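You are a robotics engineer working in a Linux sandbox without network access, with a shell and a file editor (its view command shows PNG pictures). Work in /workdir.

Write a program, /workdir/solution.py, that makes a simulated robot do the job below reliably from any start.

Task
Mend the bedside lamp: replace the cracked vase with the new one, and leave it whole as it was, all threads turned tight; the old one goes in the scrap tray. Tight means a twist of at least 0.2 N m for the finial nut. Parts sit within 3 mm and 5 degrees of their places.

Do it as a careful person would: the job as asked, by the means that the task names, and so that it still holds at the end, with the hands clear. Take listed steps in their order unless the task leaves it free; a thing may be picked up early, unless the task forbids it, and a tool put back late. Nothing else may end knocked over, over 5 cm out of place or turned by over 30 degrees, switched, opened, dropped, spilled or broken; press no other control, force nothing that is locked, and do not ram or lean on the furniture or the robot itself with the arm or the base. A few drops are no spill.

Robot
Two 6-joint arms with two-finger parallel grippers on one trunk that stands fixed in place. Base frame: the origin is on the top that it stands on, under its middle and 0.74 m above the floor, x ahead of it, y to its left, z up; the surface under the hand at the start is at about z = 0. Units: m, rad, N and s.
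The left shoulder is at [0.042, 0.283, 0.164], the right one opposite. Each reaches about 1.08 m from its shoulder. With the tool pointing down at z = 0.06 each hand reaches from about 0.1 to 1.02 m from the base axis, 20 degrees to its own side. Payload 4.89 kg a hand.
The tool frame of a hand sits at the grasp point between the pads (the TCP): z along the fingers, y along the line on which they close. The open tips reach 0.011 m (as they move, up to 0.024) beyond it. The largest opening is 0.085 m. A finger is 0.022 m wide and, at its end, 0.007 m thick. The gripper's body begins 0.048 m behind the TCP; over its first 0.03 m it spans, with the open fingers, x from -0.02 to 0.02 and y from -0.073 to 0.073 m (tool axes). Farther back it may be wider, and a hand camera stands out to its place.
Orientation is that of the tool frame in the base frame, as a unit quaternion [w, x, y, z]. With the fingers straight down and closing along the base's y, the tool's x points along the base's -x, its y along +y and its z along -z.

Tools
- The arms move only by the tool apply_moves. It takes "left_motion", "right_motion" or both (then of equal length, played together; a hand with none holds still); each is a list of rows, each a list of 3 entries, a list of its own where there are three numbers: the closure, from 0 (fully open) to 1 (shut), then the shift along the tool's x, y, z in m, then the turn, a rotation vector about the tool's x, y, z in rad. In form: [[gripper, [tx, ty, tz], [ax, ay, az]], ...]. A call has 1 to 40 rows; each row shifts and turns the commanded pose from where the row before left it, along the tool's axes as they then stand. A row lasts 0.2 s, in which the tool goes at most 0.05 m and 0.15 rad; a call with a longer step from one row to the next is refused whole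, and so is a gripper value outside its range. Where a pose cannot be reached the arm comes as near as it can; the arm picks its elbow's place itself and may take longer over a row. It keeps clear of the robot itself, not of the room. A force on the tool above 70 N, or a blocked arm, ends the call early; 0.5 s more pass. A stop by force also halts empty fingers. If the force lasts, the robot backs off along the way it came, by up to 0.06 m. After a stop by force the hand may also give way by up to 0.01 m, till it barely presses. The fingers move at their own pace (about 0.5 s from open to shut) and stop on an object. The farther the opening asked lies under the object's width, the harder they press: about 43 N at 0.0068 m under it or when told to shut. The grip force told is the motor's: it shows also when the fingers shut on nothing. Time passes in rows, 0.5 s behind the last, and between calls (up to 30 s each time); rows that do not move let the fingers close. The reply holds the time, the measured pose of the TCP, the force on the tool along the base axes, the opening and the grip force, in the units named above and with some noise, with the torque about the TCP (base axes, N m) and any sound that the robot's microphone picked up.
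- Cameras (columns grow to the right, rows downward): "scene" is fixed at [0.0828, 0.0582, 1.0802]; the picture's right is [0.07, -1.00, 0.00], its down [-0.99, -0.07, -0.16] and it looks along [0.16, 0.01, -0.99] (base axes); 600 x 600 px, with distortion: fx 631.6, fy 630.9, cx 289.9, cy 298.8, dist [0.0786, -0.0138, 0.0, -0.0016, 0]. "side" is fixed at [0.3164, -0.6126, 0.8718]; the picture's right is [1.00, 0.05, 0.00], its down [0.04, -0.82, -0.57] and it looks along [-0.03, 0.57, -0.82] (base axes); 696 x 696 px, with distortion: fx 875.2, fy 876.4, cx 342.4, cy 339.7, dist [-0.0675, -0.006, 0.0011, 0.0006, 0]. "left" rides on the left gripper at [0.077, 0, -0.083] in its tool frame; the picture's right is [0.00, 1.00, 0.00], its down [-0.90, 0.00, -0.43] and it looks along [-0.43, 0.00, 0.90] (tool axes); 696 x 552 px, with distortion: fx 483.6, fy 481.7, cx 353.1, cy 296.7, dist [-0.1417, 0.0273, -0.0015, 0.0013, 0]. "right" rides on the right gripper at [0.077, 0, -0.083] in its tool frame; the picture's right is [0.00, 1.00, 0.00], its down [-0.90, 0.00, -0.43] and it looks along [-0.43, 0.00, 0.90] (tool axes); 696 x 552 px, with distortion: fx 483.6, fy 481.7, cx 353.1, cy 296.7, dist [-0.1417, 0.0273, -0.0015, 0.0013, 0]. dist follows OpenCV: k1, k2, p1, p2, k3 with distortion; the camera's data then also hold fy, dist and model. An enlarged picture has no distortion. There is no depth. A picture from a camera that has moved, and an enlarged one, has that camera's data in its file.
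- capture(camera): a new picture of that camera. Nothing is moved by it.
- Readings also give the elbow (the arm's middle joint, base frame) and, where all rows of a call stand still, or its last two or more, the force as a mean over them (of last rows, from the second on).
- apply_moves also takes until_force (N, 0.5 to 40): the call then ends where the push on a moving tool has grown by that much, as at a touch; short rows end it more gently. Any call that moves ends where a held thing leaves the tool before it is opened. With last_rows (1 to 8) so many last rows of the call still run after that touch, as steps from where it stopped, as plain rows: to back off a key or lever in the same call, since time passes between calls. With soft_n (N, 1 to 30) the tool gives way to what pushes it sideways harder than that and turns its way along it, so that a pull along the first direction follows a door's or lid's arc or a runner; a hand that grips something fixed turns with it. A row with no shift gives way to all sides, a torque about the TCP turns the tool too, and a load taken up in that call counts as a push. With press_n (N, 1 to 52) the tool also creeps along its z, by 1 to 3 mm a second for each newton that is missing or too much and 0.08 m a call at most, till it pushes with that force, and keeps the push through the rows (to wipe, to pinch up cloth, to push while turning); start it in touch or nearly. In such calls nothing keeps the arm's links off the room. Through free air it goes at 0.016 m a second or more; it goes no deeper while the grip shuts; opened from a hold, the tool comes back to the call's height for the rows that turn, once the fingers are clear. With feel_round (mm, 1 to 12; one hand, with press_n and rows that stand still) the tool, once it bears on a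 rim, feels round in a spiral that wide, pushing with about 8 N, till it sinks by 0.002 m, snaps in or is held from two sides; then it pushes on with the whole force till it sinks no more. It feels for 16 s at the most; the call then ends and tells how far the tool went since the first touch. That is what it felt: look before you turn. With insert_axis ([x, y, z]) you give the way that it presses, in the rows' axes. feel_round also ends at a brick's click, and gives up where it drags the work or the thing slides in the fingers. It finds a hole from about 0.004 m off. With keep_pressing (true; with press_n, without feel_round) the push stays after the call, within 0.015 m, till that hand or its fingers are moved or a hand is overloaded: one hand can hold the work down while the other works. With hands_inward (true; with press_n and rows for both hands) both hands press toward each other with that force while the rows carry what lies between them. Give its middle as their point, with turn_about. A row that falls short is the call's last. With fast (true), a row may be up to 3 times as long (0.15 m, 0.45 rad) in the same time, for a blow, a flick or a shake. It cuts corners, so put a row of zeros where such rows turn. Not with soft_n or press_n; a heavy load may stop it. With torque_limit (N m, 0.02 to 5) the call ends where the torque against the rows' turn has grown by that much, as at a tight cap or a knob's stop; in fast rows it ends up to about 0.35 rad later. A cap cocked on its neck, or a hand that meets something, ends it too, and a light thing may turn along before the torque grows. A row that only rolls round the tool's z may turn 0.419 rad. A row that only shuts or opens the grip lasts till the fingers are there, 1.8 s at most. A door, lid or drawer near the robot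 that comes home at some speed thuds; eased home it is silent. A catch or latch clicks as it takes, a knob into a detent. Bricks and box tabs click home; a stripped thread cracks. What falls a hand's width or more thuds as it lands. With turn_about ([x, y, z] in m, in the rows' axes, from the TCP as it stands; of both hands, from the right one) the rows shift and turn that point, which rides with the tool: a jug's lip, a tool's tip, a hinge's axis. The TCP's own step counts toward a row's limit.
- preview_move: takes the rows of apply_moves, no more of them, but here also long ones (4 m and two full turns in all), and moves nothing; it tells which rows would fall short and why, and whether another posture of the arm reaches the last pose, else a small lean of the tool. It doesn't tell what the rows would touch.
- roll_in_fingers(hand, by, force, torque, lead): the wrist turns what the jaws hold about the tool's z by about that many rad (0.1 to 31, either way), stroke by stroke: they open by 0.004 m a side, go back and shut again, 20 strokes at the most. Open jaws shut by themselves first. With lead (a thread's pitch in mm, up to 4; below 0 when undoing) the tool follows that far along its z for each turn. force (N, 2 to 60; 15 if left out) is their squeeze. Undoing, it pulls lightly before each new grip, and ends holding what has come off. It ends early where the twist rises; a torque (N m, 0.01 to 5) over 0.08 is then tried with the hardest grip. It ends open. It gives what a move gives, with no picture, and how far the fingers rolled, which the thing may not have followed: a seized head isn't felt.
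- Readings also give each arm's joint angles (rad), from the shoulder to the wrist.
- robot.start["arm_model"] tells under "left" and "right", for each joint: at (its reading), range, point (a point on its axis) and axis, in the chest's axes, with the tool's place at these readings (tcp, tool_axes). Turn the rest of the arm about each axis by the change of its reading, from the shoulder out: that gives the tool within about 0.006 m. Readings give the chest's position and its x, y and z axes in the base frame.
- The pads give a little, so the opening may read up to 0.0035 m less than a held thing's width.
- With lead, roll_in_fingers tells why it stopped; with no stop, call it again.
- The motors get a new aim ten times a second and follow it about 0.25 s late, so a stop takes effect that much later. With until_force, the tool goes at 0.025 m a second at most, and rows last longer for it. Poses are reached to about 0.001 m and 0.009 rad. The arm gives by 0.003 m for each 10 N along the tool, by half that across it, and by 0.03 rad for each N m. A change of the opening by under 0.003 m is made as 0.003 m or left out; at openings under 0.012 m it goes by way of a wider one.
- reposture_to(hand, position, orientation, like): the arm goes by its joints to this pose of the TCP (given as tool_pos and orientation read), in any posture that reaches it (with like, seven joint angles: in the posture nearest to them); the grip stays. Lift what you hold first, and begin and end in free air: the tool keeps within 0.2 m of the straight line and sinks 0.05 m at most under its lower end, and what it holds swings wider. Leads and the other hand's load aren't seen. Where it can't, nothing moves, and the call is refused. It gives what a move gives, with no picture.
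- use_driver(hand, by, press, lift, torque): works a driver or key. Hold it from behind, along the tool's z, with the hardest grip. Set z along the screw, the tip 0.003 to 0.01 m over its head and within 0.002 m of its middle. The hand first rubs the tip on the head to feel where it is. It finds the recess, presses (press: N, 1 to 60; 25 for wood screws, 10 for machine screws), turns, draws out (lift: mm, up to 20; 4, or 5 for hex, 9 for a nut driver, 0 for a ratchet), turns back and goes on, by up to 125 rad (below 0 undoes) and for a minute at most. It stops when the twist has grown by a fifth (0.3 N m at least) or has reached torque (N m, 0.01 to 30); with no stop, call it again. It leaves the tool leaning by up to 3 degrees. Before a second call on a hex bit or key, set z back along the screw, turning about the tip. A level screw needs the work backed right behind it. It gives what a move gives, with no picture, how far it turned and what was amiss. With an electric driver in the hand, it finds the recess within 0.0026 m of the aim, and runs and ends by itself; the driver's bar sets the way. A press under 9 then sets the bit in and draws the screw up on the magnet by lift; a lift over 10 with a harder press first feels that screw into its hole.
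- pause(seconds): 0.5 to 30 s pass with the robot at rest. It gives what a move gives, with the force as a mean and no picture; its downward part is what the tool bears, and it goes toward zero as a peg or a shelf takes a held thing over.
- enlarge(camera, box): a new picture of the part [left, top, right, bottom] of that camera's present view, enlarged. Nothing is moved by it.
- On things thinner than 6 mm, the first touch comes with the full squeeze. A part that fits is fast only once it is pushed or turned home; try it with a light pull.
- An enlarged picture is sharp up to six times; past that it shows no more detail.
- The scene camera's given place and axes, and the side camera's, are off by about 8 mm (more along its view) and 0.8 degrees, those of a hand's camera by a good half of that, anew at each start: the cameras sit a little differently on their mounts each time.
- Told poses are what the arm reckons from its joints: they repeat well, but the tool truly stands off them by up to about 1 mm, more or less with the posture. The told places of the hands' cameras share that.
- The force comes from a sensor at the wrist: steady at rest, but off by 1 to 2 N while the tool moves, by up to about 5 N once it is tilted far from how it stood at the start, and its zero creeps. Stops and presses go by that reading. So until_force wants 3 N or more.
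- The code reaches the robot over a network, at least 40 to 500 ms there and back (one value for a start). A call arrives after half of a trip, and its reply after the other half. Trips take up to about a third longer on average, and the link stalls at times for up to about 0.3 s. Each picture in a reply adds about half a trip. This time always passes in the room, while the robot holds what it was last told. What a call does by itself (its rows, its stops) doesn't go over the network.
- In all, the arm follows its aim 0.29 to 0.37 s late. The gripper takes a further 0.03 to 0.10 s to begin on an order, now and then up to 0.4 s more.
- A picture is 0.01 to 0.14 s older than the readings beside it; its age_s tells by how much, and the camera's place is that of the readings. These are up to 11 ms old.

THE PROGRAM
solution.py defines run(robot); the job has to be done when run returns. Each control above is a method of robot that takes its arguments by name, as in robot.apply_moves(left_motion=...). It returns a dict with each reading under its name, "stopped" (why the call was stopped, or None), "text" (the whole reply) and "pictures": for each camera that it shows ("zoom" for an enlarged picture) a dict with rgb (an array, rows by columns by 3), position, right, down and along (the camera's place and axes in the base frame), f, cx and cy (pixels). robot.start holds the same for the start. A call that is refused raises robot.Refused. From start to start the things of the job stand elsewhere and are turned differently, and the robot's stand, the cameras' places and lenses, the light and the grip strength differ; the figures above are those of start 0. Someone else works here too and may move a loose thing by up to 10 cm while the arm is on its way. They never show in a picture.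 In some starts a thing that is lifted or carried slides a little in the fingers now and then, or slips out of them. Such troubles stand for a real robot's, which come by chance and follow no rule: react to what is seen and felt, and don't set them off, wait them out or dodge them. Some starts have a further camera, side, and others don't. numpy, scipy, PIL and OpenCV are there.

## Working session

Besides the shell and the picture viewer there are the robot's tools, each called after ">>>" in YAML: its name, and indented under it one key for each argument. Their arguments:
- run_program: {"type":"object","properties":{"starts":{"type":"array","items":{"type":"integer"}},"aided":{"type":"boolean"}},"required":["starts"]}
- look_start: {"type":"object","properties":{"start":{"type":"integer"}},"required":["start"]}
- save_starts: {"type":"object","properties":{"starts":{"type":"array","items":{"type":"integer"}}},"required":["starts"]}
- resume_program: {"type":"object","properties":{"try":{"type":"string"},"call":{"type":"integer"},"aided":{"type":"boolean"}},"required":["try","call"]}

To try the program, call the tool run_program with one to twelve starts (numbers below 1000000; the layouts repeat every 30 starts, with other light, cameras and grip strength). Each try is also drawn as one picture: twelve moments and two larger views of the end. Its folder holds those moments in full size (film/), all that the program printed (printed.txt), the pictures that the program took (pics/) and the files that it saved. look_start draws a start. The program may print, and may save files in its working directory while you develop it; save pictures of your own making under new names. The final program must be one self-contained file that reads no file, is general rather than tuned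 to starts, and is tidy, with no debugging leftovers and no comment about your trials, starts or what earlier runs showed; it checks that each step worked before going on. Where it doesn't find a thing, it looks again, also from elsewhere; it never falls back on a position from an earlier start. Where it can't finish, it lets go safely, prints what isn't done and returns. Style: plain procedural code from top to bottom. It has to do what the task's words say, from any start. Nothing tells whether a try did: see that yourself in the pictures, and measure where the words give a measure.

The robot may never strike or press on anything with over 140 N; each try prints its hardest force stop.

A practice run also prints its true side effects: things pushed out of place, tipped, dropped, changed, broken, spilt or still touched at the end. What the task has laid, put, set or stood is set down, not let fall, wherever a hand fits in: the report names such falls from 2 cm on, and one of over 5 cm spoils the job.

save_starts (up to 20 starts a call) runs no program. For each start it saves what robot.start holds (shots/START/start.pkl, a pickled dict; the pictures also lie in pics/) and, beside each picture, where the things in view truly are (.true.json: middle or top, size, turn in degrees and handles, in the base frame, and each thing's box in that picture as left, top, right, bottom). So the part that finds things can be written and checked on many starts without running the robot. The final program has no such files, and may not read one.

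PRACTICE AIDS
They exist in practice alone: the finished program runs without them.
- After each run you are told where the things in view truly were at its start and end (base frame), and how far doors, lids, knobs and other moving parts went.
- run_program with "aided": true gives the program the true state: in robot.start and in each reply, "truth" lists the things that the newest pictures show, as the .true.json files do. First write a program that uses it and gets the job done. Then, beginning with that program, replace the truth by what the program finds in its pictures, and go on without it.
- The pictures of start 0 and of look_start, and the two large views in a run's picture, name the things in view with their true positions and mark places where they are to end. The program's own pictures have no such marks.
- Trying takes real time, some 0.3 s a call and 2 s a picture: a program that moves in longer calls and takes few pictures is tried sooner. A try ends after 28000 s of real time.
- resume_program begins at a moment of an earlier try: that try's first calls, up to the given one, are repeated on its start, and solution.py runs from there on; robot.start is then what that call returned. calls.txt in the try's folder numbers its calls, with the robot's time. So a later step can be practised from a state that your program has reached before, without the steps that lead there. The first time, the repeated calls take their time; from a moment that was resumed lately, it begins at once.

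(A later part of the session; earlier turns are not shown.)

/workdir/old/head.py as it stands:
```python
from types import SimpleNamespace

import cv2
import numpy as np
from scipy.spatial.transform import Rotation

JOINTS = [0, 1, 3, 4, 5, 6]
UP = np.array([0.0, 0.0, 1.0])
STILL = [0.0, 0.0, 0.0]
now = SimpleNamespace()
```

```bash
cd /workdir && ls && cat mk.sh && wc -l src/*.py && cat src/head.py src/shapes.py src/motion.py
```

```text
an.py
dev.py
ed.py
lib0.py
m.py
mk.sh
mont.py
off.py
old
pics
prof.py
runs
shots
sm.py
solution.py
src
start0
summ.py
t1.py
t2.py
t3.py
t4.py
t5.py
t6.py
t7.py
t8.py
t9.py
v
#!/bin/sh
cd /workdir/src && cat head.py shapes.py motion.py see.py plan.py job.py "$@" > ../solution.py && python3 -m pyflakes ../solution.py 2>/dev/null; python3 -c "import ast;ast.parse(open('../solution.py').read())"
  208 src/aided.py
   26 src/collect.py
   86 src/debug.py
   19 src/drop.py
   22 src/head.py
  639 src/job.py
  126 src/motion.py
  203 src/plan.py
  287 src/see.py
   45 src/shapes.py
   10 src/x.py
    8 src/y.py
 1679 total
from types import SimpleNamespace

import cv2
import numpy as np
from scipy.sparse.csgraph import dijkstra
from scipy.spatial import cKDTree
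from scipy.spatial.transform import Rotation

UP = np.array([0.0, 0.0, 1.0])
STILL = [0.0, 0.0, 0.0]
SIDE = {"right": 1, "left": -1}
now = SimpleNamespace()
CELL = 0.004
STANDOFF = 0.08
LIFT = 0.045
PITCH = 0.0015
STROKE = 5.6
GIVE = 0.0003
TIGHT = 0.2
TILTS = (-1.25, 0.72)
VANTAGES = [[(0.46, -0.36, 0.48, 0.0, -0.4), (0.36, -0.1, 0.5, 0.0, -0.4), (0.24, 0.16, 0.44, 1.2, -0.1)],
            [(0.2, 0.05, 0.45, 2.2, 0.0), (0.33, 0.1, 0.45, 0.6, 0.0), (0.42, -0.25, 0.42, 1.2, -0.2), (0.45, -0.3, 0.45, -1.8, 0.0)]]


# ---------------------------------------------------------------- the things

def lathe(*profile):
    """A convex piece as rings of points, turned from (radius, height) pairs in mm."""
    angles = np.linspace(0, 2 * np.pi, 48, endpoint=False)
    return np.array([np.c_[r * np.cos(angles), r * np.sin(angles), np.full(48, h)] for r, h in profile]) / 1000


def loft(*profile):
    """A convex piece as rings of points, from rectangles given as (half length, half width, height) in mm."""
    square = np.linspace([(1, 1), (-1, 1), (-1, -1), (1, -1)], [(-1, 1), (-1, -1), (1, -1), (1, 1)], 24, False, axis=1)
    return np.array([np.c_[square.reshape(-1, 2) * (x, y), np.full(96, h)] for x, y, h in profile]) / 1000


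VASE = [lathe((17.5, 0), (26.3, 12), (28, 32), (26.8, 47.5), (16.2, 68)), lathe((16, 79.5), (18.8, 85))]
SHAPES = {
    "foot": [lathe((65.6, 0), (65.8, 11.3), (54.5, 19.8), (15, 24)), lathe((4.6, 24), (4.7, 218))],
    "old vase": VASE,
    "new vase": VASE,
    "cap": [lathe((20.5, 0), (21, 8.8), (11, 14))],
    "diffuser": [lathe((16.2, 0), (24.1, 14.1), (24.1, 55.9), (16.2, 70))],
    "shade": [lathe((86.5, 2.7), (48.4, 82)), lathe((11.3, 80), (11.4, 96))],
    "finial": [lathe((11.5, 0), (13, 4), (13.5, 15.5), (9.7, 21.7), (1.5, 30))],
    "tray": [loft((75, 65, 0), (75, 65, 30))],
    "leaflet": [loft((96, 210, 0), (1, 210, 265))],
}
MATERIAL = {"foot": "tan", "old vase": "teal", "new vase": "teal", "cap": "brass", "diffuser": "grey", "shade": "tan",
            "finial": "brass", "tray": "grey", "leaflet": "grey"}
SEAT = {"old vase": 0.024, "new vase": 0.024, "cap": 0.109, "diffuser": 0.123, "shade": 0.113, "finial": 0.209}
ROD_TOP = 0.219
LEANS = {"old vase": (1.6, 1.8, np.pi), "new vase": (1.6, 1.8, np.pi), "cap": (np.pi / 2, 2.5, np.pi),
         "diffuser": (np.pi / 2,), "shade": (), "finial": (np.pi / 2, 2.3)}

# Grips: the hand's tilt, the height on the part that is gripped, that point's x and z in the tool's axes, the opening.
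# The rod rises through a part's middle, so the low parts are taken from the side, with the palm clear of it.
GRIPS = {"old vase": (0.68, 0.024, 0, 0.010, 0.085), "new vase": (0.68, 0.024, 0, 0.010, 0.085),
         "cap": (0.45, 0.005, 0.005, 0.0205, 0.075), "diffuser": (0.68, 0.026, 0, 0.008, 0.085),
         "shade": (0, 0.096, 0, 0.0125, 0.045), "finial": (0, 0.011, 0, 0.014, 0.05)}

# The hand's body and camera as spheres (x, y, z, radius) in the tool's axes.
HAND = np.array([(0, 0.055, -0.04, 0.02), (0, -0.055, -0.04, 0.02), (0, 0.05, -0.07, 0.023), (0, -0.05, -0.07, 0.023),
                 (0, 0, -0.08, 0.033), (0, 0, -0.115, 0.04), (0, 0, -0.16, 0.042), (0, 0, -0.2, 0.05),
                 (0.085, 0, -0.097, 0.028), (0.055, 0, -0.125, 0.02)])


# ---------------------------------------------------------------- geometry
# A hand's pose is [x, y, z, azimuth, tilt]: the fingers lean by the tilt from straight down toward the azimuth and
# close along a level line. A thing's pose is (the middle of its bottom, its axes).

def rot(vector):
    return Rotation.from_rotvec(vector).as_matrix()


def rotvec(matrix):
    return Rotation.from_matrix(matrix).as_rotvec()


def unit(v):
    return v / np.linalg.norm(v, axis=-1, keepdims=True)


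def wrap(angle, period=2 * np.pi):
    return (angle + period / 2) % period - period / 2


def ramp(value, low, high):
    return np.clip((value - low) / (high - low), 0, 1)


def heading(azimuth):
    return np.stack([np.cos(azimuth), np.sin(azimuth), 0 * azimuth], -1)


def attitude(azimuth, tilt):
    ahead, sin, cos = heading(azimuth), np.sin(tilt)[..., None], np.cos(tilt)[..., None]
    return np.stack([-cos * ahead - sin * UP, np.cross(UP, ahead), sin * ahead - cos * UP], -1)


def frame(pose):
    return pose[..., :3], attitude(pose[..., 3], pose[..., 4])


def shifted(pose, shift):
    return pose + np.r_[shift, 0, 0]


def at_height(pose, height):
    return shifted(pose, (height - pose[2]) * UP)


def backed(pose, distance):
    return shifted(pose, -distance * frame(pose)[1][:, 2])


def chained(outer, inner):
    return outer[0] + outer[1] @ inner[0], outer[1] @ inner[1]


def relative(outer, pose):
    return outer[1].T @ (pose[0] - outer[0]), outer[1].T @ pose[1]


def in_steps(path, stride, turn):
    """The poses of a path after its first, with more between them."""
    poses = []
    for start, end in zip(path, path[1:]):
        count = max(np.linalg.norm((end - start)[:3]) / stride, np.linalg.norm((end - start)[3:]) / turn, 1)
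        poses += list(np.linspace(start, end, int(np.ceil(count)) + 1)[1:])
    return np.array(poses)


# ---------------------------------------------------------------- moving

def tool_frame(hand):
    w, x, y, z = now.reading[hand + "_orientation"]
    return np.array(now.reading[hand + "_tool_pos"]), Rotation.from_quat([x, y, z, w]).as_matrix()


def where(hand):
    position, axes = tool_frame(hand)
    angles = now.reading[hand + "_joint angles"]
    rough = SIDE[hand] * (angles[0] - angles[-1])
    azimuth = rough + wrap(np.arctan2(-axes[0, 1], axes[1, 1]) - rough)
    return np.r_[position, azimuth, np.arctan2(axes[:, 2] @ heading(azimuth), -axes[2, 2])]


def closure(opening):
    return float(np.clip(1 - opening / 0.085, 0, 1))


def as_rows(hand, poses):
    last, rows = tool_frame(hand), []
    for pose in poses:
        shift, turn = relative(last, frame(pose))
        rows.append([now.grip[hand], shift.tolist(), rotvec(turn).tolist()])
        last = frame(pose)
    return rows


def play(hand, rows, **options):
    """Plays the rows; tells whether they ran to their end."""
    for first in range(0, len(rows), 40):
        now.reading = now.robot.apply_moves(**{hand + "_motion": rows[first:first + 40]}, **options)
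        now.grip[hand] = rows[first:first + 40][-1][0]
        if now.reading["stopped"] or "out of reach" in now.reading["text"]:
            return False
    return True


def move(hand, path, stride=0.04, **options):
    return play(hand, as_rows(hand, in_steps([where(hand), *path], stride, 0.13)), **options)


def settle(hand, pose):
    """Takes out what is left between the tool and the pose after a move."""
    for _ in range(3):
        gap = pose - where(hand)
        if np.linalg.norm(gap[:3]) < 0.0005 and np.abs(gap[3:]).max() < 0.006:
            break
        move(hand, [pose - 0.25 * gap])


def set_fingers(hand, opening):
    play(hand, [[closure(opening), STILL, STILL]] * 2)


def reachable(hand, path):
    poses = in_steps([where(hand), *path], 0.3, 0.9)
    return "short" not in now.robot.preview_move(**{hand + "_motion": as_rows(hand, poses)})["text"]
```

```bash
cd /workdir && cat src/job.py
```

```text
# ---------------------------------------------------------------- looking for things

class Stuck(Exception):
    """The job cannot go on."""


def look_at(hand, point, distance, tilts, turn=0.0):
    """Brings the hand's camera to about this distance from the point and takes a picture; None if it can't."""
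    natural, cloud, tries = bearing(hand, point) + 0.3 * SIDE[hand] + turn, obstacles([now.held]), 0
    for further in (0.0, 0.07, 0.15):
        for azimuth in natural + np.array([0, 0.6, -0.6, 1.2, -1.2, 1.8, -1.8, 2.4, -2.4]):
            for tilt in tilts:
                eye = np.array([0.077, 0, -0.083]) + (distance + further) * np.array([-0.36, 0, 0.93])
                pose = np.r_[point - attitude(azimuth, np.float64(tilt)) @ eye, azimuth, tilt]
                if clearances(hand, pose[None], cloud, 0.085)[0] < 0.025 or tries == 8:
                    continue
                tries += 1
                if travel(hand, pose):
                    return look(hand)
    return None


def views_round(hand, point, distance):
    views = [view for turn in (1.2, -1.2) for view in [look_at(hand, point, distance, (0.0, -0.3), turn)] if view]
    if not views:
        raise Stuck(f"the {hand} hand can't get a look at the lamp")
    return views


def overview(hand, poses):
    """Pictures from those of the poses that the hand gets to; the left hand takes their mirror images."""
    mirror = np.array([1, SIDE[hand], 1, SIDE[hand], 1])
    views = [look(hand) for pose in poses if travel(hand, pose * mirror)]
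    chart_table(views)
    return views


def resting_path(hand):
    turns = np.array([0.3, 0.8, 1.3, 1.8] if hand == "left" else [0.2, -0.4])
    return [np.r_[shoulder(hand) + 0.52 * heading(turn) + 0.3 * UP, turn + 0.25 * SIDE[hand], 0] for turn in turns]


def rest(hand):
    """Swings an arm out of the other's way."""
    path = resting_path(hand)
    if not (travel(hand, path[0], path[1:]) and move(hand, path[1:])):
        raise Stuck(f"the {hand} arm can't get out of the way")


def call_in_left():
    """Brings the left arm in place of the right one, and learns from the lamp how its camera sits."""
    rest("right")
    move("left", resting_path("left")[::-1])
    if not now.mount["left"].any():
        views = views_round("left", now.things["foot"][0], 0.36)
        fit(SHAPES["foot"], now.things["foot"], views, [0] * 6, (0.016, 0.012, 0.008, 0.005, 0.003, 0.002),
            pieces_of(now.stack), calibrate=True)


def calibrate_on_lamp(shade):
    """Looks at the lamp from all round, which tells its place and how the camera sits on the hand."""
    over = shade[0] * (1, 1, 0) + 0.275 * UP
    poses = [np.r_[over, bearing("right", over) + turn, 0] for turn in (2.3, 0.8, -0.8, -2.3)]
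    views = overview("right", [np.r_[over - 0.04 * heading(np.float64(1.4)), 1.4, 0.68], *poses])
    lamp = placed(SHAPES["shade"][:1], (SEAT["shade"] * UP, np.eye(3))) + placed(SHAPES["finial"], (SEAT["finial"] * UP, np.eye(3)))
    pose, spread = (over * (1, 1, 0), np.eye(3)), [0.02, 0.02, 0, 0, 0, 0]
    if len(views) < 4:
        return False
    pose, _ = fit(lamp[:1], pose, views[1:], spread, (0.016, 0.012, 0.008, 0.006), calibrate=True)
    pose, match = fit(lamp, pose, views, spread, (0.004, 0.003, 0.002, 0.0015, 0.0015), calibrate=True)
    now.stack = ["old vase", "cap", "diffuser", "shade", "finial"]
    set_lamp(pose[0])
    now.things["shade"] = with_spokes(now.things["shade"], views[-1])
    now.shade_axes = now.things["shade"][1]
    return match > 0.5


def set_lamp(place):
    now.things["foot"] = place, np.eye(3)
    for name in now.stack:
        now.things[name] = seat(name), now.things.get(name, (place, np.eye(3)))[1]


def find_lamp_again():
    name, place = "shade" if "shade" in now.stack else "foot", now.things["foot"][0]
    views = views_round("right", place + 0.1 * UP, 0.35)
    poses = {part: now.things.pop(part) for part in lamp_parts()}
    pose = recognise(name, views, bottom=SEAT.get(name, 0.0))
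    now.things.update(poses)
    if pose and np.linalg.norm((pose[0] - place)[:2]) > 0.003:
        set_lamp(refit(name, pose, views, ())[0][0] * (1, 1, 0))


def survey():
    """Finds the lamp, the leaflet, the tray, the new vase and the bare table."""
    rest("left")
    views = []
    for poses in VANTAGES:
        views += overview("right", poses)
        if not now.stack:
            shade = recognise("shade", views, bottom=SEAT["shade"])
            if shade is None or not calibrate_on_lamp(shade):
                now.things, now.stack, now.mount["right"] = {}, [], np.zeros(6)
                continue
        for name in ("leaflet", "tray", "new vase"):
            pose = now.things.get(name) or recognise(name, views)
            if pose:
                now.things[name] = pose
        if all(name in now.things for name in SHAPES):
            break
    missing = [name for name in ("shade", "tray", "new vase") if name not in now.things]
    if missing:
        raise Stuck(f"the {missing[0]} is nowhere to be seen")
    keep_lanes()


def on_rod(name, view, leeway=0.004):
    """Whether the picture shows the part on the rod, within the leeway of its seat."""
    found, _ = fit(SHAPES[name], (seat(name), np.eye(3)), [view], [0.001, 0.001, 0.01, 0, 0, 0], (0.006, 0.004, 0.002))
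    return evidence(name, found, [view]) > 0.2 and abs(found[0][2] - SEAT[name]) < leeway


def seen_in_place(name, views, leeway=0.007):
    """Whether the last picture shows a thing on the table about where it is thought to be; if so, refines its pose."""
    covers = covers_of(name, views[-1])
    pose, score = refit(name, now.things[name], views[-1:], covers)
    if score < 0.15 or np.linalg.norm(pose[0] - now.things[name][0]) > leeway:
        return False
    now.things[name] = refit(name, pose, views, covers, (0.003, 0.002, 0.0015))[0]
    return True


def inspect(hand, name):
    """Looks for a part from close above its supposed place. If it is in sight, notes its pose and gives the picture."""
    for _ in range(3):
        place, (origin, axes) = centre(name), now.things[name]
        view = look_at(hand, place, 0.25, (-0.3, 0.0))
        pose = view and recognise(name, [view], (0.0, *LEANS[name]))
        if not pose:
            return None
        now.things[name], views = pose, [view]
        if np.linalg.norm((centre(name) - place)[:2]) > 0.05:
            continue
        if not upright(pose) or np.linalg.norm(pose[0] - origin) > 0.005:
            views += [side for side in [look_at(hand, centre(name), 0.22, (0.45, 0.2, 0.0), 0.6)] if side]
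            pose = recognise(name, views, (0.0, *LEANS[name])) or pose
        pose = refit(name, pose, views, covers_of(name, view))[0]
        now.things[name] = with_spokes((pose[0], axes), view) if name == "shade" else pose
        return view
    return None


def locate(hand, name):
    """Finds a loose part: where it was last, then round there, then anywhere. Gives its picture from above, or None."""
    place, above = centre(name), inspect(hand, name)
    for poses in ([], *VANTAGES):
        if above:
            break
        views = overview(hand, poses) if poses else [view for view in [look_at(hand, place, 0.45, (-0.3, 0.0), 0.9)] if view]
        pose = views and recognise(name, views, (0.0, *LEANS[name]))
        if pose:
            now.things[name] = pose
            above = inspect(hand, name)
    return above


# ---------------------------------------------------------------- taking and setting down

def lower(hand, depth, stride, **options):
    """Lowers the tool; tells whether it met something."""
    move(hand, [shifted(where(hand), -depth * UP)], stride, **{"until_force": 3.5, **options})
    return bool(now.reading["stopped"])


def held_pose(hand):
    return chained(tool_frame(hand), now.hold)


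def held_bottom(hand):
    return np.vstack(placed(SHAPES[now.held], held_pose(hand)))[:, 2].min()


def gripping(hand):
    return now.reading[hand + "_grip_width"] > 0.014 and "left the tool" not in str(now.reading["stopped"])


def fit_in_hand(hand, view):
    """The held part's pose in the picture and its score: it may have slid down the pads and swung between them."""
    (origin, axes), (tcp, basis), fits = held_pose(hand), tool_frame(hand), []
    for slide, swing in [(0.0, 0.0)] + [(slide, swing) for slide in np.arange(0.007, 0.04, 0.007) for swing in (0.0, 0.2, -0.2)]:
        turn = rot(swing * basis[:, 1])
        pose, match = fit(SHAPES[now.held], (tcp + turn @ (origin - slide * UP - tcp), turn @ axes), [view],
                          [0.006, 0.001, 0.006, 0, 0.1, 0], (0.005, 0.004, 0.003, 0.002, 0.0015), basis=basis)
        fits.append((pose, match + evidence(now.held, pose, [view]) - 0.2 * (slide > 0)))
    return max(fits, key=lambda entry: entry[1])


def still_held(hand):
    """Feels and looks whether the part is still in the fingers, and notes where it has slid to."""
    if not gripping(hand):
        return False
    (origin, axes), (pose, score) = held_pose(hand), fit_in_hand(hand, look(hand))
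    if score > 0.35 and (np.linalg.norm(pose[0] - origin) > 0.0045 or pose[1][:, 2] @ axes[:, 2] < np.cos(0.08)):
        now.hold, now.slid = relative(tool_frame(hand), pose), True
    return True


def let_go(hand, opening):
    """Opens the fingers and draws them back."""
    now.things[now.held], now.held = held_pose(hand), None
    set_fingers(hand, opening)
    for pose in (backed(where(hand), STANDOFF), shifted(where(hand), STANDOFF * UP), backed(where(hand), 0.04)):
        if reachable(hand, [pose]):
            return move(hand, [pose])
    return False


def close_on(hand, name, pose):
    """Shuts the fingers on the part at this pose; tells whether they hold it."""
    set_fingers(hand, 0.0)
    offset, axes = relative(tool_frame(hand), pose)
    now.held, now.hold, now.slid = name, (offset * (1, 0, 1), axes), False
    return gripping(hand)


def approach(hand, poses, opening, rise):
    """Goes to stand off the first of the poses that the arm can work at, and gives that pose, or None."""
    for pose in poses[:10]:
        path = route(hand, backed(pose, STANDOFF), [pose, shifted(pose, rise * UP)])
        if path:
            now.grip[hand] = closure(opening)
            return pose if follow(hand, path) else None
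    return None


def grasp_on_table(hand, name, poses, above):
    """Takes a loose part, looking again on the way in. Gives whether it is held, or None if there is no way to it."""
    first, opening = now.things[name][0], GRIPS[name][4]
    pose = approach(hand, poses, opening, LIFT)
    if pose is None:
        return None
    views = [above, look(hand)]
    if not seen_in_place(name, views):
        return False
    if move(hand, [shifted(pose, now.things[name][0] - first)], 0.005, until_force=6) and seen_in_place(name, views + [look(hand)]):
        settle(hand, shifted(pose, now.things[name][0] - first))
        if close_on(hand, name, now.things[name]):
            return True
        let_go(hand, opening)
    else:
        move(hand, [backed(where(hand), STANDOFF)])
    return False


def gripping_stances(hand, name):
    """Poses for the usual grip on a part that stands on the table. The shade's spokes allow only some."""
    (point, axes), grip = now.things[name], GRIPS[name]
    azimuths = rotvec(axes)[2] + np.arange(-6, 7) * np.pi / 3 if name == "shade" else None
    return stances(hand, grip_hold(grip), point, grip[4], LIFT, [name], azimuths)


def near_rod(pose, distance):
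    return np.linalg.norm((pose[0] - now.things["foot"][0])[:2]) < distance


def lift_clear(hand):
    """Lifts the held part straight up, off the rod or off the table; tells whether it is still held."""
    height = ROD_TOP + 0.03 if near_rod(held_pose(hand), 0.05) else LIFT
    for _ in range(3):
        if height - held_bottom(hand) > 0.03:
            move(hand, [shifted(where(hand), 0.02 * UP)], 0.01)
        if gripping(hand) and height - held_bottom(hand) > 0.003:
            follow(hand, [shifted(where(hand), (height - held_bottom(hand)) * UP)])
        if not still_held(hand):
            return False
        if held_bottom(hand) > height - 0.01:
            break
    return True


def set_down(hand, azimuth, point):
    """Lowers the held part from above the point till it stands there and lets go; tells whether that went well."""
    name = now.held
    if not still_held(hand):
        return False
    move(hand, [holding_pose(standing_hold(), point + 0.015 * UP, azimuth)], 0.005, until_force=4)
    if not (lower(hand, 0.03, 0.002) and gripping(hand)) or held_bottom(hand) > point[2] + 0.016:
        return False
    let_go(hand, GRIPS[name][4])
    suppose_standing(name, point[2])
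    return True


def suppose_standing(name, height):
    axes = now.things[name][1]
    now.things[name] = np.r_[centre(name)[:2], height], rot(np.arctan2(axes[1, 0], axes[0, 0]) * UP)


def set_aside(name, hand="right"):
    """Stands the held part on a free place of the table from which the right hand can take it again."""
    grip, hold, tries = GRIPS[name], standing_hold(), 0
    azimuths = where(hand)[3] + np.arange(-3, 4) * np.pi / 3 if name == "shade" else None
    for point in free_places(name)[:400]:
        if not stances("right", grip_hold(grip), point, grip[4], LIFT, [name], azimuths):
            continue
        for pose in stances(hand, hold, point, grip[4], LIFT, [name], azimuths)[:2]:
            tries += 1
            path = route(hand, shifted(pose, LIFT * UP), [pose, backed(pose, STANDOFF)])
            if path:
                return follow(hand, path) and set_down(hand, pose[3], point) and seen_in_place(name, [look(hand)])
        if tries > 24:
            break
    raise Stuck(f"there is no free place for the {name}")


def restage(hand, name, above):
    """Stands a fallen or awkwardly placed part where the right hand can take it; False if this hand can't get at it."""
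    held = grasp_on_table(hand, name, (gripping_stances if name == "shade" else loose_stances)(hand, name), above)
    if held and lift_clear(hand):
        set_aside(name, hand)
    if now.held:
        give_up_hold(hand)
    return held is not None


def give_up_hold(hand):
    """After a slip or a failed step: whatever is in the fingers is lowered to a touch and let go."""
    name = now.held
    if gripping(hand):
        lower(hand, max(held_bottom(hand), 0) + 0.02, 0.004)
    let_go(hand, 0.085)
    suppose_standing(name, 0.0)
    if near_rod(now.things[name], 0.06) and name not in ("finial", "shade"):
        view = look_at(hand, seat(name) + 0.02 * UP, 0.25, (0.3, 0.0), 0.4)
        if view and on_rod(name, view, 0.012):
            now.stack.append(name)
            now.things[name] = seat(name), np.eye(3)


def pick_out_finial():
    """Looks whether the finial has dropped in between the diffuser and the shade's rim, and lifts it out of there."""
    lamp, angles = now.things["foot"][0], np.radians(np.arange(0, 360, 2.0))
    ring = lamp + 0.031 * heading(angles)[:, None] + lathe((4, 196), (9, 196))[:, ::4].reshape(-1, 3)
    for depth in (0.192, 0.19, 0.188, 0.188):
        view = look_at("right", lamp + 0.2 * UP, 0.2, (-0.4,))
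        brass = likeness(colours(view, ring)[0], "brass").mean(1) if view else 0 * angles
        if brass.max() < 0.7:
            return
        outward = np.angle(np.exp(1j * angles) @ (brass > brass.max() - 0.2))
        axes = rot(outward * UP) @ rot([0, 0.6, 0])
        now.things["finial"] = lamp + 0.032 * heading(outward) + 0.194 * UP - 0.015 * axes[:, 2], axes
        plane = bearing("right", lamp)
        pose = np.r_[lamp + 0.027 * heading(outward) + (depth + 0.0225) * UP, plane + wrap(outward - plane, np.pi), 0]
        if approach("right", [pose], 0.036, LIFT) is not None:
            settle("right", backed(pose, 0.035))
            lower("right", 0.035, 0.002)
            if close_on("right", "finial", now.things["finial"]) and lift_clear("right"):
                set_aside("finial")
            if now.held:
                give_up_hold("right")
            if not near_rod(now.things["finial"], 0.1):
                return


def take_from_table(name):
    """Finds a loose part and takes it in the right hand, standing it up or shifting it first if need be."""
    for _ in range(8):
        if name == "finial" and "shade" in now.stack and near_rod(now.things[name], 0.1):
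            pick_out_finial()
        above, held = locate("right", name), None
        if above and upright(now.things[name]):
            held = grasp_on_table("right", name, gripping_stances("right", name), above)
        if held:
            return
        if held is None and not (above and restage("right", name, above)):
            call_in_left()
            above = locate("left", name)
            helped = above and restage("left", name, above)
            rest("left")
            if not helped:
                raise Stuck(f"the {name} is out of both hands' sight or reach")
    raise Stuck(f"the {name} could not be picked up")


# ---------------------------------------------------------------- work at the rod

def spin(angle, grip, stride, lead=0.0):
    """Rows that roll the tool about its z and follow a thread's lead, in whole tenths of a millimetre."""
    angles = np.linspace(0, angle, int(abs(angle) / stride) + 2)
    advances = np.diff(np.round(lead * angles / (2 * np.pi), 4))
    return [[grip, [0.0, 0.0, advance], [0.0, 0.0, turn]] for advance, turn in zip(advances.tolist(), np.diff(angles).tolist())]


def wrist_roll():
    return now.reading["right_joint angles"][-1]


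def regrip(roll, height):
    """Lets the finial go, rolls the wrist to this reading and takes hold again with the tool at this height."""
    loose = closure(0.038)
    play("right", [[loose, STILL, STILL]] + spin(roll - wrist_roll(), loose, 0.4))
    play("right", [[loose, [0.0, 0.0, float(where("right")[2] - height)], STILL], [loose, STILL, STILL], [1.0, STILL, STILL]])


def stroke(roll, stride, **options):
    """Turns the held finial till the wrist reads this roll. Gives how far the thread has carried it up."""
    first = wrist_roll()
    play("right", spin(roll - first, 1.0, stride, PITCH), **options)
    return PITCH * (first - wrist_roll()) / (2 * np.pi)


def pull():
    return now.free_force - now.reading["right_force"][2]


def on_thread():
    """Pulls lightly on the finial and eases off again; tells whether it holds."""
    height = where("right")[2]
    for _ in range(5):
        play("right", [[1.0, [0.0, 0.0, -0.0018], STILL]])
        if pull() > 3.5:
            play("right", [[1.0, [0.0, 0.0, pull() * GIVE], STILL]])
            return True
        if where("right")[2] > height + 0.0025:
            break
    return False


def unscrew():
    height = where("right")[2]
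    for _ in range(14):
        height += stroke(-STROKE / 2, 0.4)
        if not on_thread():
            if move("right", [shifted(where("right"), 0.012 * UP)], 0.001, until_force=5) or not gripping("right"):
                return
        regrip(STROKE / 2, height)
    raise Stuck("the finial does not come off")


def check_lamp(view, covers):
    """Follows the lamp's foot if it has shifted."""
    old = now.things["foot"]
    pose, match = fit(SHAPES["foot"], old, [view], [0.01, 0.01, 0, 0, 0, 0], (0.008, 0.005, 0.003, 0.002, 0.0015), covers)
    if match > 0.7 and np.linalg.norm(pose[0] - old[0]) > 0.0017:
        set_lamp(pose[0])


def rod_stances(name, hold, turn):
    """The hand's poses at the part's seat. The shade keeps its turn; the finial leaves the wrist a whole stroke."""
    azimuths = None
    if name == "finial":
        azimuths = [bearing("right", seat(name)) + turn * STROKE / 2]
    elif name == "shade":
        azimuths = rotvec(now.shade_axes)[2] + (np.arange(-6, 7) * np.pi / 3 if turn < 0 else
                                                np.arange(-3, 4) * 2 * np.pi / 3 - rotvec(attitude(np.float64(0), np.float64(0)) @ hold[1])[2])
    return stances("right", hold, seat(name), GRIPS[name][4], ROD_TOP + 0.03 - SEAT[name], lamp_parts() + [name], azimuths)


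def take_from_rod(name):
    grip = GRIPS[name]
    for _ in range(3):
        first = seat(name)
        pose = approach("right", rod_stances(name, grip_hold(grip), -1), grip[4], ROD_TOP + 0.03 - SEAT[name])
        if pose is None:
            raise Stuck(f"the hand can't get at the {name}")
        view = look("right")
        if grip[0]:
            check_lamp(view, pieces_of(now.stack))
        if not on_rod(name, view, 0.012):
            find_lamp_again()
            continue
        pose = shifted(pose, seat(name) - first)
        move("right", [pose], 0.005, until_force=6)
        settle("right", pose)
        now.free_force = now.reading["right_force"][2]
        if close_on("right", name, now.things[name]):
            now.stack.remove(name)
            if name == "finial":
                unscrew()
            return
        let_go("right", grip[4])
        set_lamp(now.things["foot"][0])
    raise Stuck(f"the {name} could not be taken off the rod")


def over_rod(name):
    """Carries the held part over the rod's top. Gives the hand's azimuth there, or None."""
    for pose in rod_stances(name, now.hold, 1)[:10]:
        path = route("right", shifted(pose, (ROD_TOP + 0.03 - SEAT[name]) * UP), [pose, backed(pose, STANDOFF)])
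        if path:
            if not (follow("right", path) and still_held("right")) or now.slid:
                return None
            if GRIPS[name][0]:
                check_lamp(look("right"), pieces_of(now.stack) + placed(SHAPES[name], held_pose("right")))
            return pose[3]
    raise Stuck(f"the {name} can't be brought over the rod")


def trial_places(name, azimuth):
    """Poses that hold the part's hole just over the rod: first the likeliest, then others round it."""
    lattice = [np.array([a + b % 2 / 2, 0.87 * b]) * 0.0012 for a in range(-4, 5) for b in range(-3, 4)]
    for count, (ahead, across) in enumerate(sorted(lattice, key=lambda shift: np.hypot(shift[0], 1.4 * shift[1]))[:24]):
        if count and not (still_held("right") if count % 3 == 1 else gripping("right")) or now.slid:
            return
        mouth = now.things["foot"][0] + ahead * heading(azimuth) + across * heading(azimuth + np.pi / 2)
        pose = holding_pose(now.hold, mouth + (ROD_TOP + 0.006 - (0.08 if name == "shade" else 0)) * UP, azimuth)
        if move("right", [at_height(pose, max(where("right")[2], pose[2]))]):
            move("right", [pose], 0.005, until_force=4)
            settle("right", pose)
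            yield pose


def thread(name):
    """Puts the held part over the rod and slides it down to its seat; tells whether it is there."""
    azimuth = over_rod(name)
    if azimuth is None:
        return False
    for pose in trial_places(name, azimuth):
        if not lower("right", 0.014, 0.0015):
            break
        move("right", [shifted(where("right"), (pose[2] - where("right")[2]) * UP)])
    else:
        return False
    for _ in range(6):
        depth = held_pose("right")[0][2] - SEAT[name]
        if not gripping("right"):
            return False
        if lower("right", depth + 0.006, 0.004, until_force=5, soft_n=2) and held_pose("right")[0][2] < SEAT[name] + 0.006:
            break
        if not still_held("right"):
            return False
    else:
        return False
    let_go("right", GRIPS[name][4])
    now.stack.append(name)
    now.things[name] = seat(name), now.shade_axes if name == "shade" else np.eye(3)
    return on_rod(name, look("right"))


def screw_on(name):
    """Starts the held finial on its thread and turns it tight; tells whether it is."""
    azimuth = over_rod(name)
    if azimuth is None:
        return False
    for pose in trial_places(name, azimuth):
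        now.free_force = now.reading["right_force"][2]
        lower("right", 0.02, 0.0015)
        stroke(STROKE / 2, 0.3, press_n=5)
        height = where("right")[2]
        if on_thread():
            break
        move("right", [at_height(where("right"), pose[2])], 0.002, until_force=6)
    else:
        return False
    tight = False
    for _ in range(12):
        regrip(-STROKE / 2, height)
        height += stroke(STROKE / 2, 0.2, torque_limit=0.2)
        tight = bool(now.reading["stopped"]) and tighten(height)
        if tight:
            break
    let_go("right", GRIPS[name][4])
    now.stack.append(name)
    set_lamp(now.things["foot"][0])
    return tight and on_rod(name, look("right"))


def tighten(height):
    """Takes a fresh grip and turns slowly; tells whether the wrist then measures well over the twist asked for."""
    regrip(min(wrist_roll(), STROKE / 2 - 1.0), height)
    slack = now.reading["right_wrist_torque"][2]
    stroke(wrist_roll() + 0.6, 0.02, torque_limit=0.35)
    return abs(now.reading["right_wrist_torque"][2] - slack) > 1.2 * TIGHT


def scrap(name):
    """Stands the held part in the tray; tells whether it is there."""
    for _ in range(4):
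        point = now.things["tray"][0] + 0.004 * UP
        for pose in stances("right", now.hold, point, 0.085, 0.1, [name])[:10]:
            watch = backed(shifted(pose, 0.04 * UP), 0.1)
            path = route("right", watch, [shifted(pose, 0.06 * UP), pose, backed(pose, STANDOFF)])
            if path:
                break
        else:
            raise Stuck("the hand can't get to the tray")
        if not (follow("right", path) and still_held("right")):
            return False
        now.things[name] = held_pose("right")
        if not seen_in_place("tray", [look("right")], 0.015):
            tray = recognise("tray", overview("right", VANTAGES[0]))
            now.things["tray"] = tray or now.things["tray"]
            continue
        if not (move("right", [shifted(pose, 0.06 * UP)]) and set_down("right", pose[3], point)):
            return False
        return evidence(name, now.things[name], [look("right")]) > 0.15
    raise Stuck("the tray is nowhere to be seen")


# ---------------------------------------------------------------- the job

def bring(name, deliver):
    """Takes a part from wherever it is and delivers it. After a slip or a miss, it is found and taken anew."""
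    for _ in range(5):
        if name in now.stack:
            take_from_rod(name)
        else:
            take_from_table(name)
        if lift_clear("right") and deliver(name):
            return
        if now.held and gripping("right") and lift_clear("right"):
            set_aside(name)
        if now.held:
            give_up_hold("right")
    raise Stuck(f"the {name} did not get to its place")


def run(robot):
    now.robot, now.reading = robot, robot.start
    now.grip, now.mount, now.green = dict.fromkeys(SIDE, 0.0), {hand: np.zeros(6) for hand in SIDE}, {}
    now.things, now.stack, now.held, now.slid = {}, [], None, False
    now.bare, now.table = np.zeros((2, *cells(0).shape[:2]), np.uint8)
    now.wall = cells(0)[..., 0].max()
    steps = [("finial", set_aside), ("shade", set_aside), ("diffuser", set_aside), ("cap", set_aside), ("old vase", scrap),
             ("new vase", thread), ("cap", thread), ("diffuser", thread), ("shade", thread), ("finial", screw_on)]
    try:
        survey()
        while steps:
            bring(*steps[0])
            steps.pop(0)
        print("The lamp is mended and the cracked vase is in the scrap tray.")
    except (Stuck, robot.Refused) as trouble:
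        print(f"Stopped: {trouble}. Not done:", ", ".join(f"{step.__name__.replace('_', ' ')} the {name}" for name, step in steps))
        for hand in SIDE:
            if now.held and now.grip[hand] == 1.0:
                give_up_hold(hand)
    move("right", [shifted(where("right"), 0.08 * UP)])
```

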